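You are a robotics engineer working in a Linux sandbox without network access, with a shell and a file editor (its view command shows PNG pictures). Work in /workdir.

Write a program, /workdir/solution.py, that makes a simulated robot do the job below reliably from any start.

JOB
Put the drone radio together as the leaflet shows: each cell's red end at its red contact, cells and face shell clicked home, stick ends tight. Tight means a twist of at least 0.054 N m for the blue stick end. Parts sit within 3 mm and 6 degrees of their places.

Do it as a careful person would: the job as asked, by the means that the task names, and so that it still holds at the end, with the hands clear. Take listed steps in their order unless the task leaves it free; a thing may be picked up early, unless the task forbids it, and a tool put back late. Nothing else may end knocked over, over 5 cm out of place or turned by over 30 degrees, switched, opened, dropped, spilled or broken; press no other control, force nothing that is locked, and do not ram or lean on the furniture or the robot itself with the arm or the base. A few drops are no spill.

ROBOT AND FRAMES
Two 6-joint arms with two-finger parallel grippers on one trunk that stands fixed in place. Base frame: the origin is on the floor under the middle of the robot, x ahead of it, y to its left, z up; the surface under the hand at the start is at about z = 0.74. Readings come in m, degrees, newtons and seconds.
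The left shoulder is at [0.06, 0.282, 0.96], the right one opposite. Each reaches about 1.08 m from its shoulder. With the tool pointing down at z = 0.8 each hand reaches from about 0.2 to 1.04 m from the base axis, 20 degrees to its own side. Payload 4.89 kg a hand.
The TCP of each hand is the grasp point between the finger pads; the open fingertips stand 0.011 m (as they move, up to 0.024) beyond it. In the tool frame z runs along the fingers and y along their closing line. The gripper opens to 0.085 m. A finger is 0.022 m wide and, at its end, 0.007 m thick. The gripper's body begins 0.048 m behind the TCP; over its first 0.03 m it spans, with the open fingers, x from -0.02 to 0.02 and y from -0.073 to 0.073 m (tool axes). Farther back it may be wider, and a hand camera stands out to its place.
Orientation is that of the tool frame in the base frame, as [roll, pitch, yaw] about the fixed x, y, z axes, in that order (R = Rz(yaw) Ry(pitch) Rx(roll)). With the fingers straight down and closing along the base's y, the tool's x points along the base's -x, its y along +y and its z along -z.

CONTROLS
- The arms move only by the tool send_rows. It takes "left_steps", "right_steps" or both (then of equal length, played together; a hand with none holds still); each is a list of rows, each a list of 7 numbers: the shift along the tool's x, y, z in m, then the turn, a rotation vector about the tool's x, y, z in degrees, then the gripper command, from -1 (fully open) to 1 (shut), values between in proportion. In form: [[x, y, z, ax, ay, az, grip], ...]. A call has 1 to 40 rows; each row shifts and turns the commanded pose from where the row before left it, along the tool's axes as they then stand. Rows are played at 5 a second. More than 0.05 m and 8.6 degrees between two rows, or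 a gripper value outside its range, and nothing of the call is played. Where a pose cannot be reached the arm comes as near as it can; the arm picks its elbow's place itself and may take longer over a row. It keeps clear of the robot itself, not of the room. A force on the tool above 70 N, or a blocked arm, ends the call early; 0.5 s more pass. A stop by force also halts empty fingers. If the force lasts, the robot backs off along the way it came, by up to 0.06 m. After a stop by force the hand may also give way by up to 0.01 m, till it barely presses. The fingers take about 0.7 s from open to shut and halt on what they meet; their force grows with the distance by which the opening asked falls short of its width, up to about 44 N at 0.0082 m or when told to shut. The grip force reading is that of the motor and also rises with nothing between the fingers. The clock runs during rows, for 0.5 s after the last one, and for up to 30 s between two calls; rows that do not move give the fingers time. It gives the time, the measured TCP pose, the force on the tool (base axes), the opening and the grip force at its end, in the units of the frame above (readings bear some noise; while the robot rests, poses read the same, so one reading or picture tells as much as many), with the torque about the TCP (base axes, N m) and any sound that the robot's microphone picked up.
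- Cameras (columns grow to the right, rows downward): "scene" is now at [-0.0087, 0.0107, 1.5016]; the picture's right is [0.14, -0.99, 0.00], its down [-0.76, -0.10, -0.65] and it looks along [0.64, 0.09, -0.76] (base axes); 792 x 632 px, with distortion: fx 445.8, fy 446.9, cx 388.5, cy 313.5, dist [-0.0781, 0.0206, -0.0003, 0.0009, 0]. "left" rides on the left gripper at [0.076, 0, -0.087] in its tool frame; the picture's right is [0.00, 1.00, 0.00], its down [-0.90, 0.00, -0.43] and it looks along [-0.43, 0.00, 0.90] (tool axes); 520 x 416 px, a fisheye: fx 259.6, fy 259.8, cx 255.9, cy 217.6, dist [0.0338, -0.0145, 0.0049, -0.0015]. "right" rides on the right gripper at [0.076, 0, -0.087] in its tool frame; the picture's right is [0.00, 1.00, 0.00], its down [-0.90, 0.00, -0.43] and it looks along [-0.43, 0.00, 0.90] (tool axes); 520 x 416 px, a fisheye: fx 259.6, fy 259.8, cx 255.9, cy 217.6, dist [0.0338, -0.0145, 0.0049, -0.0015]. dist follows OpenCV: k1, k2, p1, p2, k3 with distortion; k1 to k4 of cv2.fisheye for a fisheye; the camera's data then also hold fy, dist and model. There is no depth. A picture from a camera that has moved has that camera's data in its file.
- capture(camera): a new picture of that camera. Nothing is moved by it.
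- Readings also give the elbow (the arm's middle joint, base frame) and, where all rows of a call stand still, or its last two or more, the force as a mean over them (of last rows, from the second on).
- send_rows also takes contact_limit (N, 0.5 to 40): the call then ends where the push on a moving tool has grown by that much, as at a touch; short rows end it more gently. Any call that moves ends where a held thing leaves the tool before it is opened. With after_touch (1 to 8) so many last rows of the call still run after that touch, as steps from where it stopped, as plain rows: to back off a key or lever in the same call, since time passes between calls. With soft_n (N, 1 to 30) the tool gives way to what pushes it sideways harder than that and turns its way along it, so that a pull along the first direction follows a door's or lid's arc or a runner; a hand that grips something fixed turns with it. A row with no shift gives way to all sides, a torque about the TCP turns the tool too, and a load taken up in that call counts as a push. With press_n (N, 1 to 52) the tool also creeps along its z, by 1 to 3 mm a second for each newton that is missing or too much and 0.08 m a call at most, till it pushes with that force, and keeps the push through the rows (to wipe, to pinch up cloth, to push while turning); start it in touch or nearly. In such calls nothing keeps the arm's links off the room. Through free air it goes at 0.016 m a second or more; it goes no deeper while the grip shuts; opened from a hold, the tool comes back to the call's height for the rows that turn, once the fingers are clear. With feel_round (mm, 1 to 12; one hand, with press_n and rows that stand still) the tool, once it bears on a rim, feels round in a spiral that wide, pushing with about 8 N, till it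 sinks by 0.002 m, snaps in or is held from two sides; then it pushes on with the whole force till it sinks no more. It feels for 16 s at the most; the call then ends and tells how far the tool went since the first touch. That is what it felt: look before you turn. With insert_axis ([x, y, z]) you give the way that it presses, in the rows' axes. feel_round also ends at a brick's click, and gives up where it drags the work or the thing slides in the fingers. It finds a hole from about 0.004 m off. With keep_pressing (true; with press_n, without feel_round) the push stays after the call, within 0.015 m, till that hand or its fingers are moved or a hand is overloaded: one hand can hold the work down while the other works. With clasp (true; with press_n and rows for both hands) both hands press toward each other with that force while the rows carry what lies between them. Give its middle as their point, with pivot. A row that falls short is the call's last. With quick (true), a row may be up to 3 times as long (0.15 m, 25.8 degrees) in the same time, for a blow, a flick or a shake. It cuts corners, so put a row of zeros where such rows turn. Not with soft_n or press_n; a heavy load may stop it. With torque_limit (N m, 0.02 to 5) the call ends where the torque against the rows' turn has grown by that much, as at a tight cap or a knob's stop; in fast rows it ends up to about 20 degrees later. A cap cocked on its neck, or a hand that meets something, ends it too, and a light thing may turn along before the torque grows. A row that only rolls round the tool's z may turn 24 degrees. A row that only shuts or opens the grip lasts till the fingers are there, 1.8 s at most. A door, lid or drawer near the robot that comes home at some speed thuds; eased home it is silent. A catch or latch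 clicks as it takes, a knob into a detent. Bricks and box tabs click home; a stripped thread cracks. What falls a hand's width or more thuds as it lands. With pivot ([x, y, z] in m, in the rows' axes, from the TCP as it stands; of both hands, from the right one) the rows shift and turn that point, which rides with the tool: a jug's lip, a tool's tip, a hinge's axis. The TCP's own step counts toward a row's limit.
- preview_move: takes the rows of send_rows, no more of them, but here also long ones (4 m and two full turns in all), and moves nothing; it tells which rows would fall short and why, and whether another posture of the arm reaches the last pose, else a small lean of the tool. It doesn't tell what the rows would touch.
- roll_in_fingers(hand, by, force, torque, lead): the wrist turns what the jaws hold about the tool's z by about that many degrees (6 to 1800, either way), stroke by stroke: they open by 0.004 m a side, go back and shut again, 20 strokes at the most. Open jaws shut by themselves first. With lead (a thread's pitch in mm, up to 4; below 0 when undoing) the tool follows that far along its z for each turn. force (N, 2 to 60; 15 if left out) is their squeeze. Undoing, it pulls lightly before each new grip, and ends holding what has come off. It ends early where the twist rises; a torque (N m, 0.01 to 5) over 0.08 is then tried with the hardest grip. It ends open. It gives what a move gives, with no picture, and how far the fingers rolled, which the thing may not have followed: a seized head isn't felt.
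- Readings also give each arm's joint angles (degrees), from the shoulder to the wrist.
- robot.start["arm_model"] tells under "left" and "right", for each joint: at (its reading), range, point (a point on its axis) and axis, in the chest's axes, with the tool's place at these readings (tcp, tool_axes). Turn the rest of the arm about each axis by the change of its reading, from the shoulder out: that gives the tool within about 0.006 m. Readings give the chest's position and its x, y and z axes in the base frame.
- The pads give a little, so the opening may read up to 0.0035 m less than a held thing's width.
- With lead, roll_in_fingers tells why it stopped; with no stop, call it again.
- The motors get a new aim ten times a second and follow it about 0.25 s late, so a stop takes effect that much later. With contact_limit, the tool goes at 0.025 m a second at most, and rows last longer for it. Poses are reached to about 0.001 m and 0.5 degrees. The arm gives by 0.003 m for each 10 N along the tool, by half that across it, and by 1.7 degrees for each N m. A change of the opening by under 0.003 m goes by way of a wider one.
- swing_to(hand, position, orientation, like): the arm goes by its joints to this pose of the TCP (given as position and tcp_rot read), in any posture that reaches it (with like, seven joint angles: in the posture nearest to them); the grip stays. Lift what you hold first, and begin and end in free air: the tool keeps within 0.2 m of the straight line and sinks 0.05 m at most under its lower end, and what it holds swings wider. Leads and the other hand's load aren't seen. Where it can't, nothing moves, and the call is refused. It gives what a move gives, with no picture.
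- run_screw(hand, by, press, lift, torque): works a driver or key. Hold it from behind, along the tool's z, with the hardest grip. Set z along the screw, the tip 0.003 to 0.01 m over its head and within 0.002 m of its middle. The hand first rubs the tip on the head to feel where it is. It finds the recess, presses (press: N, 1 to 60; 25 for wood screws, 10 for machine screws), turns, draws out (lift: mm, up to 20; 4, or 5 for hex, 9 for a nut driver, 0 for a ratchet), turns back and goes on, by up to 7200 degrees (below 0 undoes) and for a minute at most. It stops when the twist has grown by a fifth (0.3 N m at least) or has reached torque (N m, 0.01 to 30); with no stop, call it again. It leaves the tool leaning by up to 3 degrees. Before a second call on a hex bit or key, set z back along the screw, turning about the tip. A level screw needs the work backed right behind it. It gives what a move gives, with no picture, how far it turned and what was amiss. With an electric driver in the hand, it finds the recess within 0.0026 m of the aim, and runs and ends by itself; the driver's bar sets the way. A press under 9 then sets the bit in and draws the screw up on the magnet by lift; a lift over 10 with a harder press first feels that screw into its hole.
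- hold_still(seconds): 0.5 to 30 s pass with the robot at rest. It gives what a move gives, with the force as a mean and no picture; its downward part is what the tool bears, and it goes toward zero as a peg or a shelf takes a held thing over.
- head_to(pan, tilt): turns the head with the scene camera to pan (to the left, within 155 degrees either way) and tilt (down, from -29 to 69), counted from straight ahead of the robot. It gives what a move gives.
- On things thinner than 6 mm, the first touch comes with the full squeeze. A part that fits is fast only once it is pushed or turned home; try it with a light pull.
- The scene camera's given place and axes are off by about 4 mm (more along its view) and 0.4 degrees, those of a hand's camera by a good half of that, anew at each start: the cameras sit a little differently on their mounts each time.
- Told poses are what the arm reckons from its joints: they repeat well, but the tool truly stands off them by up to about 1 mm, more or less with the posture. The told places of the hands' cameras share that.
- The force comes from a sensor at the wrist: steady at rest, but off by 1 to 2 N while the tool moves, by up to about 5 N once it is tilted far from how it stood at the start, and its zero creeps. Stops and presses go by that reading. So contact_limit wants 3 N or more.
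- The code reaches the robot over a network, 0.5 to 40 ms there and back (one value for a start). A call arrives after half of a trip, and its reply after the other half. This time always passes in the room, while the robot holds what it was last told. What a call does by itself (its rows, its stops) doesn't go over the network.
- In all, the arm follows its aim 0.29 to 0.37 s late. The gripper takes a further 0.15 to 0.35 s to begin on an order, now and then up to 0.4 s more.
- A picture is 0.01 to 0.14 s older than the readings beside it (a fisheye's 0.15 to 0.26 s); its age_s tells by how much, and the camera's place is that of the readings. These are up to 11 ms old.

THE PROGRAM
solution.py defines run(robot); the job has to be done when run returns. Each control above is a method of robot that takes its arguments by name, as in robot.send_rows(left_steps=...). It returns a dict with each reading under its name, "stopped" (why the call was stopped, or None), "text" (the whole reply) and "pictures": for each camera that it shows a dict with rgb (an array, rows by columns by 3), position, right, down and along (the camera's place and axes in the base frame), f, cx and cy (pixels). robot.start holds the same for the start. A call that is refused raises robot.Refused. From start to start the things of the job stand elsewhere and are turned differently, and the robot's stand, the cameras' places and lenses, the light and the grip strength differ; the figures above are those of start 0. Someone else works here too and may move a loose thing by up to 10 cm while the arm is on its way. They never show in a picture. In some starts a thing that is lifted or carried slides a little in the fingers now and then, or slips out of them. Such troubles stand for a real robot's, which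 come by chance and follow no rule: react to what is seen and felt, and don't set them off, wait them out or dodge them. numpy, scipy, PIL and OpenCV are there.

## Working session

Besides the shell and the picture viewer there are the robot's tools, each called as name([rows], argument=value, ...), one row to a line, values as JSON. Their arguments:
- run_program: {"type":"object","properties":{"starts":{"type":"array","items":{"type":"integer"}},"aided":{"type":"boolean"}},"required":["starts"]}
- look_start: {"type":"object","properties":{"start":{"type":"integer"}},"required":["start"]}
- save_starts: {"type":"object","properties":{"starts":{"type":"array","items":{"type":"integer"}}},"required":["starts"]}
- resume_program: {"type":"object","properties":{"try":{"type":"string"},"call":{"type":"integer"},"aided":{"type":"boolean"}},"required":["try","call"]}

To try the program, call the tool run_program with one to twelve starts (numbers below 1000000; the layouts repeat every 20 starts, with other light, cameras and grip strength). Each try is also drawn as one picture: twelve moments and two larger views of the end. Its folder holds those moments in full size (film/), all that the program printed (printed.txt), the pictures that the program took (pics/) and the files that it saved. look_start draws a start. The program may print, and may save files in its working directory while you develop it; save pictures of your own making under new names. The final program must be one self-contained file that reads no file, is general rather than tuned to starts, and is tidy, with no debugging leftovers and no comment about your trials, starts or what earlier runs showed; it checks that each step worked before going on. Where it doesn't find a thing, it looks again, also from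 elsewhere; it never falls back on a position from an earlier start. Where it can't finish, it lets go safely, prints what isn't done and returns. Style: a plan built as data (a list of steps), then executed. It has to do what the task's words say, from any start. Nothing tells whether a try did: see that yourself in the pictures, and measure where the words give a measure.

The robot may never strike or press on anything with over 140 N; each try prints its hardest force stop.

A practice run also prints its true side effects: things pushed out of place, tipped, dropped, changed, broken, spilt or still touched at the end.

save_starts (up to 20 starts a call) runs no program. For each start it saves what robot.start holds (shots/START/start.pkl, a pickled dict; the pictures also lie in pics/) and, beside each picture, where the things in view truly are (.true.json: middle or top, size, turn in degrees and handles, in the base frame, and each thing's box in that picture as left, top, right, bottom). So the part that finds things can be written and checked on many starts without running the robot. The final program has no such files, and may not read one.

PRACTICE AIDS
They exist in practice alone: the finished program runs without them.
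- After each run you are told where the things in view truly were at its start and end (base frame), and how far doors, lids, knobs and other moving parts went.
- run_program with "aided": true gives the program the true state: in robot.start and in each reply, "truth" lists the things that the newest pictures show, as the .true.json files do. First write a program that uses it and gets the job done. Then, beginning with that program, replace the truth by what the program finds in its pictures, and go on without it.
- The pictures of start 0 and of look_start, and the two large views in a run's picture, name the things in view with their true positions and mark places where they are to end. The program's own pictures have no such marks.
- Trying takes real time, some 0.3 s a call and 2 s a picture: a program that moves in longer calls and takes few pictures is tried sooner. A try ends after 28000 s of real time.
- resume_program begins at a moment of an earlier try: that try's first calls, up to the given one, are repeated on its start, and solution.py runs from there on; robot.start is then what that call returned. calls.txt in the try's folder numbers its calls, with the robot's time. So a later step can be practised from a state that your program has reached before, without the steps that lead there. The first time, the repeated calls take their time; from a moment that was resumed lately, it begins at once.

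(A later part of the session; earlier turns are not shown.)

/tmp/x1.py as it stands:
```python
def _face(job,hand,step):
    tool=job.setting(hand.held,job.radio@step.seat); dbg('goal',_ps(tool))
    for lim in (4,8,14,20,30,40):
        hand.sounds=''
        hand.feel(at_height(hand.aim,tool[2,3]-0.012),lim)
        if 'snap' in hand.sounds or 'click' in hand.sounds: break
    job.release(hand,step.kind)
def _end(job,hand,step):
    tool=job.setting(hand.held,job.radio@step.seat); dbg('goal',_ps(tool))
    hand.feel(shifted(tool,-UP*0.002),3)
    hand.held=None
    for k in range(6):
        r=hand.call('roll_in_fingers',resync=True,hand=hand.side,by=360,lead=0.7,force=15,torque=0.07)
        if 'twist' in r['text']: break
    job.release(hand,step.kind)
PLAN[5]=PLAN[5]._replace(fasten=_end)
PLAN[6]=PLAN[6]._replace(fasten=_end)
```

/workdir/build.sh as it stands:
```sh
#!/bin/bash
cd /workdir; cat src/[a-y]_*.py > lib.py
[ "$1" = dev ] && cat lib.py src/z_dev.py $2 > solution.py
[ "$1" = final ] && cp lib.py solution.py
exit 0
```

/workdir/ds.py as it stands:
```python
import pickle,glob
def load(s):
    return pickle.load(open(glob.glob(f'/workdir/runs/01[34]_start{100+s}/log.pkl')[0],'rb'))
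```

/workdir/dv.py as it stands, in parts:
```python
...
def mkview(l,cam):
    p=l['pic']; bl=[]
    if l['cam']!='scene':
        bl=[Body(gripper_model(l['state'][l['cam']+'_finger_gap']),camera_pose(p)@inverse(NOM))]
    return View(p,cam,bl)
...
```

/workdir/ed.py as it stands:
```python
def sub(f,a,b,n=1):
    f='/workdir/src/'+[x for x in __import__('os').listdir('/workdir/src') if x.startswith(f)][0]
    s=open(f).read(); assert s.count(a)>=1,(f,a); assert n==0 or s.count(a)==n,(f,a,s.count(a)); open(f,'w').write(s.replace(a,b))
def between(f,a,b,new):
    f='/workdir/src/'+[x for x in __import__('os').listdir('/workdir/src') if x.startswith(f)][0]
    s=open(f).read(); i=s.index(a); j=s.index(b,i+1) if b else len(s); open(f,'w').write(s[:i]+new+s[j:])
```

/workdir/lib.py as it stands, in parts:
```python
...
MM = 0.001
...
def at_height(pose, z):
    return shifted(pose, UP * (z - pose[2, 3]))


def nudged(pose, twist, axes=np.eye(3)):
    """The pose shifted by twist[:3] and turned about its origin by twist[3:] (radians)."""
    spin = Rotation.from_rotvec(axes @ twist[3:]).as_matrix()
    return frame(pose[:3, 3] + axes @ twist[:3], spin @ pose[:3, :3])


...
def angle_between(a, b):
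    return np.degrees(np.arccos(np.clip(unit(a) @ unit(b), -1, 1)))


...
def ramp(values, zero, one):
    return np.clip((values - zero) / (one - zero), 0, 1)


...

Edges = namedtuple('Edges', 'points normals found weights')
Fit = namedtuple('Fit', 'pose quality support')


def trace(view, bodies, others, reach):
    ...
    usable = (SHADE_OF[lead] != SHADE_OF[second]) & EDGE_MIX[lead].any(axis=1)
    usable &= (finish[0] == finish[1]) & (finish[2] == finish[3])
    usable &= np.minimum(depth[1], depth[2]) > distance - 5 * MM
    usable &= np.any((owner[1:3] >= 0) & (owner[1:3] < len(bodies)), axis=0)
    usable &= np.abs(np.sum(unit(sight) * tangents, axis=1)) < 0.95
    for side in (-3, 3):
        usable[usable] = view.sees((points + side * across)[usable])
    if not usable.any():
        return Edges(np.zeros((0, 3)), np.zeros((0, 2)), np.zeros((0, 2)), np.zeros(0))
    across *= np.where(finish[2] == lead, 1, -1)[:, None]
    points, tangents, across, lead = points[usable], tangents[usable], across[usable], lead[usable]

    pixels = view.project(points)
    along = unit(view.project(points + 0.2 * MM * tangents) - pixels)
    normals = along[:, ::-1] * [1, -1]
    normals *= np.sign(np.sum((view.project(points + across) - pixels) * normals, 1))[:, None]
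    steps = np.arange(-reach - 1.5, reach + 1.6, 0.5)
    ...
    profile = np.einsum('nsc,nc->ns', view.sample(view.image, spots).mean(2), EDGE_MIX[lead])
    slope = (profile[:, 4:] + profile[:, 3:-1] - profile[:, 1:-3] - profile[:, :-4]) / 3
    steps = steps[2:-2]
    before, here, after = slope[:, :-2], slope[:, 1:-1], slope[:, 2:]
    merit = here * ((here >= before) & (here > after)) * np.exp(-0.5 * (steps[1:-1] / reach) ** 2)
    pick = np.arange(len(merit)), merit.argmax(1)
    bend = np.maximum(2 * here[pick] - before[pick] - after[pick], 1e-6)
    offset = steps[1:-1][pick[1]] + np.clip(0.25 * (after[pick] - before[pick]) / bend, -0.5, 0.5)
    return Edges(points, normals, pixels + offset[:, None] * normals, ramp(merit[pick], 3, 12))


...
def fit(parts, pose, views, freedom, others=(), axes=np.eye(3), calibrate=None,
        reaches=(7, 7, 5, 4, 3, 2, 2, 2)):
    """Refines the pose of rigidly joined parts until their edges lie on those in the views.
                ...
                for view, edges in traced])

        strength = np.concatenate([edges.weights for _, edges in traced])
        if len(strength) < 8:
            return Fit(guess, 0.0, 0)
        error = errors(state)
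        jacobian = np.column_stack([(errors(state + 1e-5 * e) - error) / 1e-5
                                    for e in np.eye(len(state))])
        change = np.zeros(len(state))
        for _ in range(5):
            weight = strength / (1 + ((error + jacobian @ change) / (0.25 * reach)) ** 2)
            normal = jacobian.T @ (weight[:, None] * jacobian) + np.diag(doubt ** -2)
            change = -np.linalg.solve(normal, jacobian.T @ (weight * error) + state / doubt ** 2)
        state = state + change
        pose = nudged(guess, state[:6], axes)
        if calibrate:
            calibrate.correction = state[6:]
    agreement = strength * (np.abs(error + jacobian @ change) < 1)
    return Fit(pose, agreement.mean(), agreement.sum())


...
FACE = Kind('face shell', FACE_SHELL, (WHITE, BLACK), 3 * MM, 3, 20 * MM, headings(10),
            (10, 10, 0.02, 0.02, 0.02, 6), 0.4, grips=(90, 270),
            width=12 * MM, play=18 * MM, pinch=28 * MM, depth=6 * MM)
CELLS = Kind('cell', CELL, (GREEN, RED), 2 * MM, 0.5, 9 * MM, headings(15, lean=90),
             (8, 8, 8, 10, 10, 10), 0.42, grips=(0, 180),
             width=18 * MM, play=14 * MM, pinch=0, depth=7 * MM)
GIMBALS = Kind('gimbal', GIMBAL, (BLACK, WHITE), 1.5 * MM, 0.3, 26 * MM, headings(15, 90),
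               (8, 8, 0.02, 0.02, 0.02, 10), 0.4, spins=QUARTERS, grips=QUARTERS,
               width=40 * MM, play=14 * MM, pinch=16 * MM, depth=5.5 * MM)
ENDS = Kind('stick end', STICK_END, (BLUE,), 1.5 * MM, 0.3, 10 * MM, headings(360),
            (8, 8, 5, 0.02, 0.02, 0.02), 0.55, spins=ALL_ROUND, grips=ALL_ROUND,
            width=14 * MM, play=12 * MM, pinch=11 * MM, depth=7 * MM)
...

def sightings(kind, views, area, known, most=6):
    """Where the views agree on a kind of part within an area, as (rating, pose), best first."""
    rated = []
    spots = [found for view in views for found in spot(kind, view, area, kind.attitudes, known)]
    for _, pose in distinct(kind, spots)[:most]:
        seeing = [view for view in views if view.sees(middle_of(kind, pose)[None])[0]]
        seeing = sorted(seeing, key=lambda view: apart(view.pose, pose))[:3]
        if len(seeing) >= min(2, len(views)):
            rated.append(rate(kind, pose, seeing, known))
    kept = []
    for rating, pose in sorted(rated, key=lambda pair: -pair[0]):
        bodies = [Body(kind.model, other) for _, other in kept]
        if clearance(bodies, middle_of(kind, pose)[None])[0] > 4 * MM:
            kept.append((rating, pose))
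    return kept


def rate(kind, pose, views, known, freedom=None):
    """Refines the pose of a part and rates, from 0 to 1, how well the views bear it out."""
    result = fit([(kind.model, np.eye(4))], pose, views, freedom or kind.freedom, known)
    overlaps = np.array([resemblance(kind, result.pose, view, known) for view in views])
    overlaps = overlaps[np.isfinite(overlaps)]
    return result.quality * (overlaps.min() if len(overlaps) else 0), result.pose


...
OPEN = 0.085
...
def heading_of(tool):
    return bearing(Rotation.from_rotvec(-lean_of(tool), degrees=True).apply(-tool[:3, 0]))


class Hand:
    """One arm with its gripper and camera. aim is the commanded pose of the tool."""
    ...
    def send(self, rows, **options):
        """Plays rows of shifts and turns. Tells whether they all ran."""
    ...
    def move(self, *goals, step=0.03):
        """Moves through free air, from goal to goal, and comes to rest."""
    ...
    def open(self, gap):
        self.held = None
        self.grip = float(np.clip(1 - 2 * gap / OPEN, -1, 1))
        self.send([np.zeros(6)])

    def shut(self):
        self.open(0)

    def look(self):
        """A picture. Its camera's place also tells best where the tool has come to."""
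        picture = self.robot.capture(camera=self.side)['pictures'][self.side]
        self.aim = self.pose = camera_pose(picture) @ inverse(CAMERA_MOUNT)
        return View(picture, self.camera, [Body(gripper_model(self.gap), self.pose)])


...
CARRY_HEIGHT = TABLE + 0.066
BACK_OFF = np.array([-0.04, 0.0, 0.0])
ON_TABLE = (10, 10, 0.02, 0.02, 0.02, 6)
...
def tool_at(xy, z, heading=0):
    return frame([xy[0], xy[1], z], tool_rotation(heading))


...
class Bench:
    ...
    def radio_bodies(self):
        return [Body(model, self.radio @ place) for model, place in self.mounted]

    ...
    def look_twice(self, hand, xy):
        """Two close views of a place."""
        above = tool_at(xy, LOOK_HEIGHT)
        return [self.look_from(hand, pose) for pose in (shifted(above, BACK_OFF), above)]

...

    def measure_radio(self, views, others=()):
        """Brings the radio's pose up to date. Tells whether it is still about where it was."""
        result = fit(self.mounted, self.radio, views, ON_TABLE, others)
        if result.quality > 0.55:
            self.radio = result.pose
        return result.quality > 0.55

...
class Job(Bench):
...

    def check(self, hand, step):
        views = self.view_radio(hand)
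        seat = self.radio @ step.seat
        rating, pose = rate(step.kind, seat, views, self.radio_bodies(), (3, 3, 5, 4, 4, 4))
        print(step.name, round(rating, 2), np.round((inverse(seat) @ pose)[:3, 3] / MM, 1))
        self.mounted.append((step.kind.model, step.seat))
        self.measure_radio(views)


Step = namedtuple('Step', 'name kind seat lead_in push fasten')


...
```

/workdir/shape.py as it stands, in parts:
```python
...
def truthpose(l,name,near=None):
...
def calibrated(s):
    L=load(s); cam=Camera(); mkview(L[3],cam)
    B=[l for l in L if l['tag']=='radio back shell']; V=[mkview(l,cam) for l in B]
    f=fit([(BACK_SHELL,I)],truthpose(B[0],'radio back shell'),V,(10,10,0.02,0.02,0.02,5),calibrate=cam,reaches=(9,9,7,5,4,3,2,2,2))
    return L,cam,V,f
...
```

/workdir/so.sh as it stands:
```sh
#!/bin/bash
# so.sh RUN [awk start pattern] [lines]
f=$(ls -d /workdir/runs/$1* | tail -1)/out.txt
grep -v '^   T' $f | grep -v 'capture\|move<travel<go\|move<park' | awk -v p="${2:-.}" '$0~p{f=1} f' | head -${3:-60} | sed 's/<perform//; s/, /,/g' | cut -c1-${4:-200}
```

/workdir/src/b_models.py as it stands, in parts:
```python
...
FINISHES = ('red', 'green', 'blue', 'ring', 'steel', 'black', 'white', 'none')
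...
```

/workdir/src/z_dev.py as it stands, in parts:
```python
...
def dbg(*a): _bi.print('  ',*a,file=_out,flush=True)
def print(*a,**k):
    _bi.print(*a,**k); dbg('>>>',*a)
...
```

View /workdir/v/m1.png

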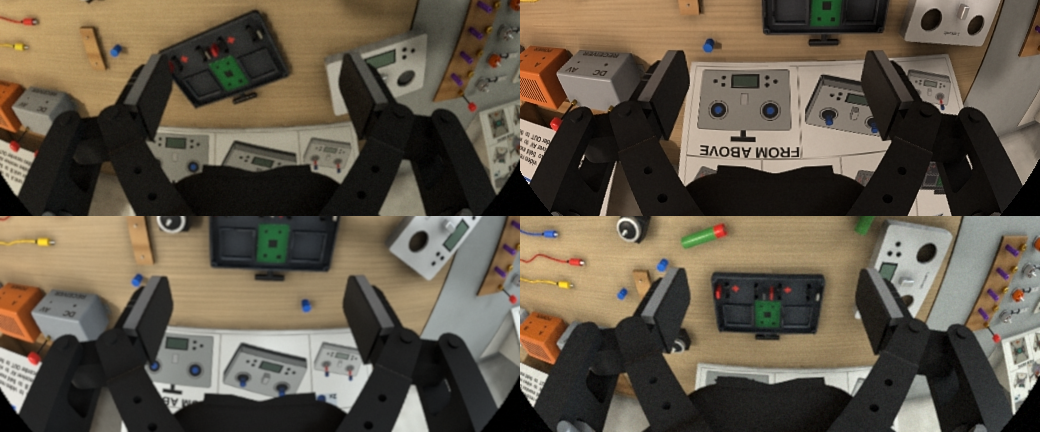

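```bash
cd /workdir && python3 - <<'E'
from ed import *
sub('c_',"Edges = namedtuple('Edges', 'points normals found weights')","Edges = namedtuple('Edges', 'points normals found weights finishes')")
sub('c_',"        return Edges(np.zeros((0, 3)), np.zeros((0, 2)), np.zeros((0, 2)), np.zeros(0))","        return Edges(np.zeros((0, 3)), np.zeros((0, 2)), np.zeros((0, 2)), np.zeros(0), lead[:0])")
sub('c_',"    return Edges(points, normals, pixels + offset[:, None] * normals, ramp(merit[pick], 3, 12))","    return Edges(points, normals, pixels + offset[:, None] * normals, ramp(merit[pick], 3, 12), lead)")
between('c_','        change = np.zeros(len(state))','        pose = nudged(guess, state','''        blur = np.eye(len(FINISHES))[np.concatenate([edges.finishes for _, edges in traced])]
        jacobian = np.column_stack([jacobian, blur])
        prior = np.r_[doubt, np.full(len(FINISHES), BLUR_DOUBT)] ** -2
        change = np.zeros(len(prior))
        for _ in range(5):
            weight = strength / (1 + ((error + jacobian @ change) / (0.25 * reach)) ** 2)
            normal = jacobian.T @ (weight[:, None] * jacobian) + np.diag(prior)
            pull = prior * np.r_[state, np.zeros(len(FINISHES))]
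            change = -np.linalg.solve(normal, jacobian.T @ (weight * error) + pull)
        state = state + change[:len(state)]
''')
sub('c_',"Fit = namedtuple('Fit', 'pose quality support')","Fit = namedtuple('Fit', 'pose quality support')\nBLUR_DOUBT = 0.4  # pixels by which blur may swell or shrink all patches of one finish")
sub('f_',"BACK_OFF = np.array([-0.04, 0.0, 0.0])","BACK_OFF = np.array([-0.035, 0.035, 0.0])")
between('f_','    def measure_radio','    def sight','''    def measure_radio(self, views, others=(), parts=None):
        """Brings the radio's pose up to date. Tells whether it is still about where it was."""
        result = fit(parts or self.mounted, self.radio, views, ON_TABLE, others)
        if result.quality > 0.55:
            self.radio = result.pose
        return result.quality > 0.55

''')
between('g_','    def check','Step = namedtuple','''    def check(self, hand, step):
        views = self.look_twice(hand, self.radio[:3, 3])
        assembled = self.mounted + [(step.kind.model, step.seat)]
        self.measure_radio(views, parts=assembled)
        seat = self.radio @ step.seat
        rating, pose = rate(step.kind, seat, views, self.radio_bodies(), (3, 3, 5, 4, 4, 4))
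        dbg('>>>', step.name, round(rating, 2), np.round(self.radio[:3,:3].T@(pose-seat)[:3, 3] / MM, 1))
        self.mounted = assembled


''')
E
./build.sh dev /tmp/x1.py; export OMP_NUM_THREADS=1 OPENBLAS_NUM_THREADS=1; sed -i 's/in range(20)),\[\])/in range(20)),[])/' t_find.py; cat > /tmp/b.py <<'E'
import sys; sys.path.insert(0,'/workdir')
from shape import *
E={}
for s in range(20):
    L,cam,V,f=calibrated(s)
    for name,k in (('radio face shell',FACE),('stick gimbal',GIMBALS),('blue stick end',ENDS),('lithium cell',CELLS)):
        B=[l for l in L if l['tag']==name]
        for a,b in zip(B[::2],B[1::2]):
            V=[mkview(a,cam),mkview(b,cam)]; T=truthpose(a,name)
            g=fit([(k.model,I)],T,V,(8,8,8,5,5,5)); h=fit([(k.model,I)],T,V[:1],(3,3,3,5,5,5))
            E.setdefault(name,[]).append(np.r_[(g.pose-T)[:3,3]*1000,g.quality,(h.pose-g.pose)[:3,3]*1000,angle_between(g.pose[:3,2],T[:3,2])])
for n,e in E.items(): print(n,'mean',np.mean(e,0),'\n   sd',np.std(e,0))
E
python3 /tmp/b.py
```

```text
radio face shell mean [-0.08 -0.01  0.09  0.98  0.01 -0.01  0.05  0.21] 
   sd [0.59 0.45 0.35 0.03 0.17 0.07 0.26 0.1 ]
stick gimbal mean [-0.15  0.    0.56  0.95  0.12 -0.05 -0.2   0.29] 
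   sd [0.54 0.47 0.39 0.04 0.36 0.45 0.42 0.25]
blue stick end mean [-0.09  0.01 -0.01  1.   -0.04  0.01  0.11  0.61] 
   sd [0.79 0.42 0.7  0.   0.37 0.05 0.73 0.37]
lithium cell mean [-0.14  0.07  0.02  0.97  0.32 -0.02 -0.65  2.07] 
   sd [0.65 0.53 0.66 0.03 0.56 0.11 0.87 1.75]
```

run_program(starts=[121,124], aided=true)

```text
start 121: the program ran to its end; ended at 623 s after 198 calls; force stops 0; side effects: none; picture: runs/019_start121/film.png
truly, at the start (base frame, m): radio back shell middle [0.617, 0.103, 0.751], turned -93.0 degrees; stick gimbal middle [0.452, -0.012, 0.762], turned 36.0 degrees; stick gimbal middle [0.58, -0.025, 0.762], turned 177.0 degrees; lithium cell middle [0.419, 0.191, 0.749], turned 88.0 degrees; lithium cell middle [0.435, 0.073, 0.751], turned -170.0 degrees; radio face shell middle [0.59, 0.363, 0.757], turned 148.0 degrees; blue stick end middle [0.735, 0.158, 0.749], turned -25.0 degrees; blue stick end middle [0.689, -0.105, 0.749], turned 179.0 degrees; purple spacer middle [0.638, 0.561, 0.763], turned -90.0 degrees; purple spacer middle [0.588, 0.561, 0.763], turned -90.0 degrees; purple spacer middle [0.688, 0.561, 0.763], turned -90.0 degrees; purple spacer middle [0.538, 0.561, 0.763], turned -90.0 degrees; peg block middle [0.62, -0.085, 0.747], turned -90.0 degrees; peg board middle [0.638, 0.585, 0.747], turned -90.0 degrees; red plug middle [0.57, -0.222, 0.746], turned 180.0 degrees; red antenna middle [0.738, 0.609, 0.777], turned -90.0 degrees
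truly, at the end (base frame, m): radio back shell middle [0.617, 0.103, 0.751], turned -95.0 degrees; stick gimbal middle [0.633, 0.15, 0.766], turned -4.0 degrees; stick gimbal middle [0.624, 0.054, 0.766], turned 176.0 degrees; radio face shell middle [0.607, 0.104, 0.771], turned -95.0 degrees; blue stick end middle [0.624, 0.054, 0.79], turned -25.0 degrees; blue stick end middle [0.633, 0.15, 0.79], turned 17.0 degrees; cell rest middle [0.473, 0.135, 0.749], turned -85.0 degrees; peg block middle [0.62, -0.085, 0.747], turned -90.0 degrees; radio leaflet middle [0.891, 0.067, 0.873], turned -92.0 degrees; red plug middle [0.57, -0.222, 0.746], turned 180.0 degrees; green plug middle [0.46, -0.23, 0.746], turned 180.0 degrees; blue plug middle [0.515, -0.267, 0.746], turned 180.0 degrees; yellow plug middle [0.625, -0.28, 0.746], turned 180.0 degrees
second cell: the fingers missed the cell

start 124: the program ran to its end; ended at 307 s after 160 calls; force stops 0; side effects: rc pegs is still touched; picture: runs/019_start124/film.png
truly, at the start (base frame, m): radio back shell middle [0.723, 0.15, 0.751], turned -67.0 degrees; stick gimbal middle [0.588, 0.033, 0.762], turned -93.0 degrees; stick gimbal middle [0.726, -0.14, 0.762], turned 170.0 degrees; lithium cell middle [0.522, 0.398, 0.749], turned -94.0 degrees; lithium cell middle [0.512, 0.125, 0.751], turned -7.0 degrees; radio face shell middle [0.667, 0.379, 0.757], turned -118.0 degrees; blue stick end middle [0.537, -0.071, 0.749], turned -32.0 degrees; blue stick end middle [0.707, -0.01, 0.749], turned -124.0 degrees; cell rest middle [0.563, 0.171, 0.749], turned -108.0 degrees; green plug middle [0.51, -0.18, 0.746], turned 180.0 degrees; blue plug middle [0.565, -0.217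, 0.746], turned 180.0 degrees; red plug middle [0.62, -0.172, 0.746], turned 180.0 degrees; yellow plug middle [0.675, -0.23, 0.746], turned 180.0 degrees; peg block middle [0.67, -0.035, 0.747], turned -90.0 degrees
truly, at the end (base frame, m): radio back shell middle [0.725, 0.148, 0.751], turned -67.0 degrees; stick gimbal middle [0.754, 0.108, 0.766], turned -67.0 degrees; stick gimbal middle [0.716, 0.196, 0.766], turned -157.0 degrees; radio face shell middle [0.715, 0.144, 0.771], turned -67.0 degrees; blue stick end middle [0.537, -0.071, 0.749], turned -32.0 degrees; blue stick end middle [0.707, -0.01, 0.749], turned -124.0 degrees; peg block middle [0.669, -0.038, 0.747], turned -93.0 degrees; red plug middle [0.62, -0.172, 0.746], turned 180.0 degrees; yellow plug middle [0.675, -0.23, 0.746], turned 180.0 degrees; cell rest middle [0.563, 0.171, 0.749], turned -108.0 degrees; blue plug middle [0.565, -0.217, 0.746], turned 180.0 degrees; green plug middle [0.51, -0.18, 0.746], turned 180.0 degrees; radio leaflet middle [0.969, 0.193, 0.873], turned -85.0 degrees
first stick end: the fingers met something
first stick end: the fingers met something
first stick end: the fingers met something
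```

```bash
cd /workdir && ./so.sh 019_start121 '>>> face' 45 330
```

```text
   >>> face shell 0.82 [-0.   0.2 -0.5]
#146 t291 open<pick [1] l p[606.6,103.6,844.4] r[-179.9,-0.2,179.9] F[-0.71,-0.36,-0.48] Tz-0.01 g85.2/0 
   fit rate end 2 [735.0,157.5,739.3] [0.0,-0.0,-0.0] d [-0.1,0.0,0.0] 0.0deg q1.00 n144
#151 t299 open<pick [1] l p[735.3,157.5,832.3] r[179.8,0.0,180.0] F[-0.58,-0.23,-0.1] Tz0.02 g25.6/0 
#152 t301 move<pick [5] l p[735.4,157.5,812.3] r[179.8,0.0,180.0] F[-0.4,-0.6,-0.35] Tz0.03 g25.6/0 
#153 t304 feel<pick [11,4] l p[735.1,157.3,767.4] r[179.8,0.0,180.0] F[-0.27,-0.62,-0.1] Tz0.02 g25.6/0 
#154 t305 open<shut<pick [1] l p[735.1,157.3,767.5] r[179.8,0.0,180.0] F[-0.38,-0.62,0.1] Tz0.02 g14.0/32 
   fit weigh_up end 1 [623.2,52.5,805.8] [-3.9,1.1,-0.0] d [-0.8,0.2,0.3] 0.9deg q0.95 n28
   fit measure_radio back 1 [605.7,102.2,740.0] [-94.2,-0.0,-0.0] d [0.1,0.1,-0.0] 0.0deg q0.99 n508
#157 t311 move<bring [5] l p[624.8,52.8,821.5] r[179.8,1.0,175.6] F[0.06,-0.18,0.02] Tz0.03 g14.0/31 
   fit weigh_up end 1 [624.2,52.8,794.1] [-4.4,0.6,-0.3] d [-0.3,0.1,0.2] 0.7deg q0.96 n28
   fit measure_radio back 1 [605.9,102.3,740.0] [-94.2,-0.0,-0.0] d [0.2,0.1,-0.0] 0.0deg q0.97 n475
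#159 t313 move<bring [5] l p[624.3,52.7,819.3] r[179.5,1.7,175.6] F[-1.0,-0.54,-0.6] Tz0.02 g14.0/32 
   goal [624.7,52.5,808.6] [-175.8,1.6,-179.7]
#160 t315 feel<_end [9,3] l p[624.6,52.9,811.2] r[179.5,1.7,175.6] F[-0.4,-0.5,0.4] Tz0.01 g14.0/32 stopped in row 7 (left hand): TOUCH
#161 t345 _end<run roll_in_fingers['left',360,0.7,15,0.07] l p[623.5,52.8,811.9] r[178.9,1.8,176.1] F[-0.31,-0.12,-0.66] Tz0.01 g21.6/0 fingers rolled: 360.0 | strokes: 4
#162 t374 _end<run roll_in_fingers['left',360,0.7,15,0.07] l p[623.3,53.2,812.6] r[178.4,1.8,176.0] F[0.19,-0.05,-0.58] Tz0.02 g21.6/0 fingers rolled: 360.0 | strokes: 4
#163 t405 _end<run roll_in_fingers['left',360,0.7,15,0.07] l p[623.1,53.0,813.8] r[178.4,1.9,176.1] F[-0.08,-0.54,0.15] Tz0.02 g21.2/0 fingers rolled: 360.0 | strokes: 4
#164 t442 _end<run roll_in_fingers['left',360,0.7,15,0.07] l p[622.7,53.0,814.9] r[178.6,1.8,176.9] F[-0.19,-0.24,-0.55] Tz0.0 g20.4/0 fingers rolled: 350.0 | strokes: 5 | stopped: the twist at the wrist rose to the torque asked for
#165 t444 open<release<_end [1] l p[622.7,53.0,814.9] r[178.6,1.8,176.9] F[-0.09,-0.26,-0.47] Tz0.0 g22.4/0 
#166 t446 move<release<_end [6] l p[622.6,52.8,844.5] r[178.6,1.8,176.9] F[-0.08,-0.24,-0.2] Tz0.01 g22.4/0 
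#167 t447 open<release<_end [1] l p[622.6,52.8,844.5] r[178.6,1.8,176.9] F[0.1,-0.34,-0.26] Tz0.01 g85.2/0 
   fit measure_radio back 2 [605.9,102.8,740.0] [-94.8,-0.0,-0.0] d [-0.0,0.5,-0.0] 0.6deg q1.00 n938
   fit rate end 2 [623.9,53.3,780.4] [-94.8,0.8,0.9] d [0.2,0.1,-0.5] 1.2deg q1.00 n70
   >>> first stick end 0.99 [-0.1  0.2 -0.5]
#172 t454 open<pick [1] l p[605.6,102.4,845.6] r[-180.0,0.3,-179.8] F[-0.28,-0.35,-0.33] Tz0.01 g85.2/0 
   fit rate end 2 [688.3,-105.3,740.3] [-0.0,0.0,-0.0] d [-0.8,0.3,1.4] 0.0deg q1.00 n144
#177 t461 open<pick [1] l p[689.3,-105.3,832.9] r[179.7,0.1,-179.7] F[-0.39,0.18,-0.63] Tz0.01 g26.0/0 
#178 t463 move<pick [5] l p[688.7,-105.2,813.1] r[-179.9,0.1,-180.0] F[-0.06,-0.24,-0.51] Tz0.03 g26.0/0 
#179 t466 feel<pick [11,4] l p[688.7,-105.2,768.5] r[-179.9,0.1,-180.0] F[-0.7,-0.12,-0.14] Tz0.03 g26.0/0 
#180 t467 open<shut<pick [1] l p[688.7,-105.2,768.0] r[-179.9,0.1,-180.0] F[-0.52,0.07,-0.07] Tz0.01 g14.0/31 
   fit weigh_up end 1 [632.2,148.7,804.8] [-4.8,0.3,-0.1] d [-0.3,0.3,0.0] 0.2deg q0.89 n26
   fit measure_radio back 1 [605.9,103.2,740.0] [-94.8,-0.0,-0.0] d [-0.0,0.3,-0.0] 0.0deg q1.00 n581
#183 t474 move<bring [5] l p[632.5,149.4,822.5] r[179.9,0.4,175.2] F[-0.11,-0.11,-0.42] Tz0.02 g14.0/32 
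   fit weigh_up end 1 [631.8,149.4,795.0] [-4.8,0.3,0.0] d [-0.3,0.0,0.3] 0.5deg q0.96 n28
   fit measure_radio back 1 [605.9,102.9,739.9] [-94.8,-0.0,-0.0] d [0.1,-0.3,-0.0] 0.0deg q0.98 n548
#185 t476 move<bring [5] l p[632.5,149.6,819.4] r[179.9,0.4,175.2] F[0.02,-0.74,-0.1] Tz0.03 g14.0/33 
   goal [632.6,148.6,808.3] [-175.2,0.8,180.0]
#186 t478 feel<_end [9,3] l p[632.4,149.0,816.2] r[179.9,0.4,175.2] F[-0.5,-0.5,-0.2] Tz0.02 g14.0/31 stopped in row 4 (left hand): TOUCH
#187 t507 _end<run roll_in_fingers['left',360,0.7,15,0.07] l p[632.6,149.2,816.2] r[179.8,0.7,175.1] F[-0.25,-0.54,-0.14] Tz0.01 g21.6/0 fingers rolled: 360.0 | strokes: 4
#188 t537 _end<run roll_in_fingers['left',360,0.7,15,0.07] l p[631.3,149.9,815.8] r[179.7,1.0,175.2] F[0.22,-0.27,-0.01] Tz0.02 g21.2/0 fingers rolled: 360.0 | strokes: 4
#189 t566 _end<run roll_in_fingers['left',360,0.7,15,0.07] l p[632.1,149.8,816.5] r[179.7,1.4,175.2] F[-0.36,0.07,-0.79] Tz0.0 g21.2/0 fingers rolled: 360.0 | strokes: 4
#190 t596 _end<run roll_in_fingers['left',360,0.7,15,0.07] l p[631.6,149.9,817.1] r[179.6,1.4,175.1] F[-0.32,-0.48,-0.67] Tz0.0 g20.4/0 fingers rolled: 360.0 | strokes: 4
#191 t612 _end<run roll_in_fingers['left',360,0.7,15,0.07] l p[632.1,149.8,817.5] r[178.8,-0.8,73.3] F[-0.17,-0.42,-0.29] Tz0.02 g21.6/0 fingers rolled: 104.0 | strokes: 3 | stopped: the twist at the wrist rose to the torque asked for
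#192 t613 open<release<_end [1] l p[632.1,149.8,817.5] r[178.8,-0.8,73.3] F[-0.34,-0.47,-0.36] Tz0.02 g21.6/0 
```

```bash
cd /workdir && cat > /tmp/x2.py <<'E'
def experiment(robot):
    hand=Hand(robot,'left'); hand.grip=0.5
    def tq(n=8):
        T=[]
        for _ in range(n):
            hand.send([np.zeros(6)]); T.append(np.r_[hand.torque,hand.force])
        return np.mean(T,0),np.std(T,0)[2]
    hand.move(tool_at((0.6240,0.0530),0.8095,-5))
    z,sd=tq(); dbg('##zero',np.round(z,3),round(sd,3))
    hand.shut(); t,sd=tq(); dbg('##shut',np.round(t-z,3))
    for k in range(12):
        hand.send([np.r_[0,0,0,0,0,3.0]]); t,sd=tq(6); dbg('##',3*k+3,np.round(t-z,3),round(heading_of(hand.pose),1),hand.sounds)
    hand.open(0.024); hand.move(at_height(hand.aim,0.845)); hand.open(OPEN); hand.look()
E
./build.sh dev /tmp/x2.py
```

```text
(no output)
```

resume_program(try="019_start121", call=164, aided=true)

```text
start 121: the program ran to its end; ended at 539 s after 106 calls; force stops 0; side effects: none; picture: runs/020_start121/film.png
truly, at the start (base frame, m): radio back shell middle [0.617, 0.103, 0.751], turned -93.0 degrees; stick gimbal middle [0.452, -0.012, 0.762], turned 36.0 degrees; stick gimbal middle [0.58, -0.025, 0.762], turned 177.0 degrees; lithium cell middle [0.419, 0.191, 0.749], turned 88.0 degrees; lithium cell middle [0.435, 0.073, 0.751], turned -170.0 degrees; radio face shell middle [0.59, 0.363, 0.757], turned 148.0 degrees; blue stick end middle [0.735, 0.158, 0.749], turned -25.0 degrees; blue stick end middle [0.689, -0.105, 0.749], turned 179.0 degrees; purple spacer middle [0.638, 0.561, 0.763], turned -90.0 degrees; purple spacer middle [0.588, 0.561, 0.763], turned -90.0 degrees; purple spacer middle [0.688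, 0.561, 0.763], turned -90.0 degrees; purple spacer middle [0.538, 0.561, 0.763], turned -90.0 degrees; peg block middle [0.62, -0.085, 0.747], turned -90.0 degrees; peg board middle [0.638, 0.585, 0.747], turned -90.0 degrees; red plug middle [0.57, -0.222, 0.746], turned 180.0 degrees; red antenna middle [0.738, 0.609, 0.777], turned -90.0 degrees
truly, at the end (base frame, m): radio back shell middle [0.617, 0.102, 0.751], turned -97.0 degrees; stick gimbal middle [0.634, 0.148, 0.766], turned -7.0 degrees; stick gimbal middle [0.623, 0.053, 0.766], turned 172.0 degrees; radio face shell middle [0.607, 0.103, 0.771], turned -97.0 degrees; blue stick end middle [0.623, 0.053, 0.79], turned -34.0 degrees; blue stick end middle [0.689, -0.105, 0.749], turned 179.0 degrees; peg block middle [0.62, -0.085, 0.747], turned -90.0 degrees; cell rest middle [0.473, 0.135, 0.749], turned -85.0 degrees; radio leaflet middle [0.891, 0.067, 0.873], turned -92.0 degrees; red plug middle [0.57, -0.222, 0.746], turned 180.0 degrees; green plug middle [0.46, -0.23, 0.746], turned 180.0 degrees; yellow plug middle [0.625, -0.28, 0.746], turned 180.0 degrees; blue plug middle [0.515, -0.267, 0.746], turned 180.0 degrees
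```

```bash
cd /workdir && grep '##\|   T' runs/020*/out.txt | cut -c1-250; ./so.sh 019_start121 '>>> first cell' 22 200 | tail -21
```

```text
   ##zero [ 0.058 -0.021  0.008 -0.091 -0.476 -0.249] 0.007
   ##shut [-0.023 -0.003 -0.001  0.07   0.389 -0.188]
   ## 3 [0.056 0.116 0.087 0.371 0.1   0.155] -7.9 
   ## 6 [-0.086  0.05   0.082  0.013  0.706 -0.006] -10.9 
   ## 9 [-0.004 -0.112  0.101 -0.899  0.388 -0.075] -13.8 
   ## 12 [-0.048 -0.074  0.074 -0.705  0.466 -0.563] -17.0 
   ## 15 [-0.053  0.055  0.116 -0.06   0.383 -0.16 ] -19.9 
   ## 18 [-0.048 -0.019  0.087 -0.325  0.205 -0.441] -22.9 
   ## 21 [-0.078 -0.092  0.099 -0.724  0.336 -0.443] -25.9 
   ## 24 [-0.014 -0.034  0.078 -0.39  -0.012  0.169] -28.9 
   ## 27 [-0.003  0.015  0.102 -0.045 -0.15   0.175] -31.8 
   ## 30 [-0.069 -0.064  0.084 -0.679  0.236  0.077] -34.7 
   ## 33 [-0.028 -0.044  0.091 -0.394  0.095 -0.008] -37.9 
   ## 36 [-0.082 -0.     0.082  0.005  0.2   -0.751] -41.0 
   T  shell[617,102,751]y-97t0 gimbal[634,148,766]y-7t0 gimbal[623,53,766]y172t0 m cell[581,147,757]y-97t36 m cell[572,67,757]y-97t11  shell[607,103,771]y-97t0 ck end[623,53,790]y-34t0 ck end[689,-105,749]y179t0
#48 t113 open<pick [1] l p[605.5,102.5,844.8] r[179.8,0.3,179.7] F[-0.68,-0.01,0.02] Tz0.0 g85.2/0 
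   fit rate cell 2 [419.0,190.5,748.8] [0.031,0.999,0.006] d [0.3,-0.3,-0.4] 1.6deg q0.97 n275
#53 t123 open<pick [1] l p[418.6,189.2,831.2] r[180.0,-1.7,89.3] F[0.04,-0.63,-0.08] Tz0.01 g32.0/0 
#54 t125 move<pick [5] l p[418.6,189.9,810.8] r[-179.9,-0.5,88.1] F[-0.46,-0.59,-0.45] Tz0.03 g32.0/0 
#55 t128 feel<pick [11,4] l p[419.0,190.2,765.8] r[-179.9,-0.5,88.1] F[-0.3,-0.54,-0.34] Tz0.01 g32.0/0 
#56 t130 open<shut<pick [1] l p[419.0,190.2,765.8] r[-179.9,-0.5,88.1] F[-0.43,-0.69,-0.31] Tz0.02 g0.0/25 
   >>> second cell: the fingers missed the cell
#57 t131 open<pick [1] l p[419.0,190.2,765.8] r[-179.9,-0.5,88.1] F[-0.42,-0.7,-0.32] Tz0.01 g85.2/0 
   fit rate cell 2 [427.1,120.4,748.8] [0.03,0.999,0.009] d [-0.3,0.2,0.4] 0.3deg q0.94 n253
#62 t142 open<pick [1] l p[427.3,120.4,829.8] r[-179.8,-0.7,88.8] F[-0.13,0.07,-0.57] Tz0.0 g32.4/0 
#63 t144 move<pick [5] l p[427.5,120.5,811.2] r[-179.8,-0.7,88.3] F[-0.22,-0.69,-0.51] Tz0.03 g32.4/0 
#64 t147 feel<pick [11,4] l p[427.4,120.3,766.0] r[-179.8,-0.7,88.3] F[-0.43,0.15,-0.23] Tz0.04 g32.4/0 
#65 t148 open<shut<pick [1] l p[427.4,120.3,766.0] r[179.9,-0.8,88.3] F[-0.44,0.11,-0.3] Tz0.03 g17.5/32 
   fit weigh_up cell 1 [577.5,144.0,815.0] [-0.056,-0.998,-0.002] d [-0.4,-0.7,-0.2] 0.0deg q0.89 n90
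   fit measure_radio back 1 [606.4,102.9,740.0] [-93.1,0.0,0.0] d [-0.0,0.1,-0.0] 0.0deg q0.98 n533
#68 t158 move<bring [6] l p[578.3,144.6,792.6] r[-180.0,-0.2,-93.2] F[-0.18,-0.22,-0.75] Tz0.02 g17.5/32 
   fit weigh_up cell 1 [577.9,143.6,775.1] [-0.057,-0.998,0.001] d [0.0,-0.1,0.2] 0.2deg q0.92 n95
   fit measure_radio back 1 [606.0,102.6,740.0] [-93.2,0.0,0.0] d [-0.3,-0.3,-0.0] 0.0deg q0.95 n418
#70 t159 move<bring [5] l p[578.0,145.8,790.2] r[-180.0,-0.2,-93.2] F[-0.64,-0.43,-0.88] Tz0.02 g17.5/32 
#71 t162 feel<push_in [14,12] l p[577.8,145.7,774.2] r[179.9,-0.3,-93.2] F[-0.1,0.0,0.3] Tz-0.01 g17.5/31 heard: snap | stopped in row 12 (left hand): TOUCH
#72 t164 open<release<push_in [1] l p[577.8,145.6,774.2] r[179.9,-0.3,-93.2] F[-0.3,0.3,-0.48] Tz0.03 g26.4/0 
```

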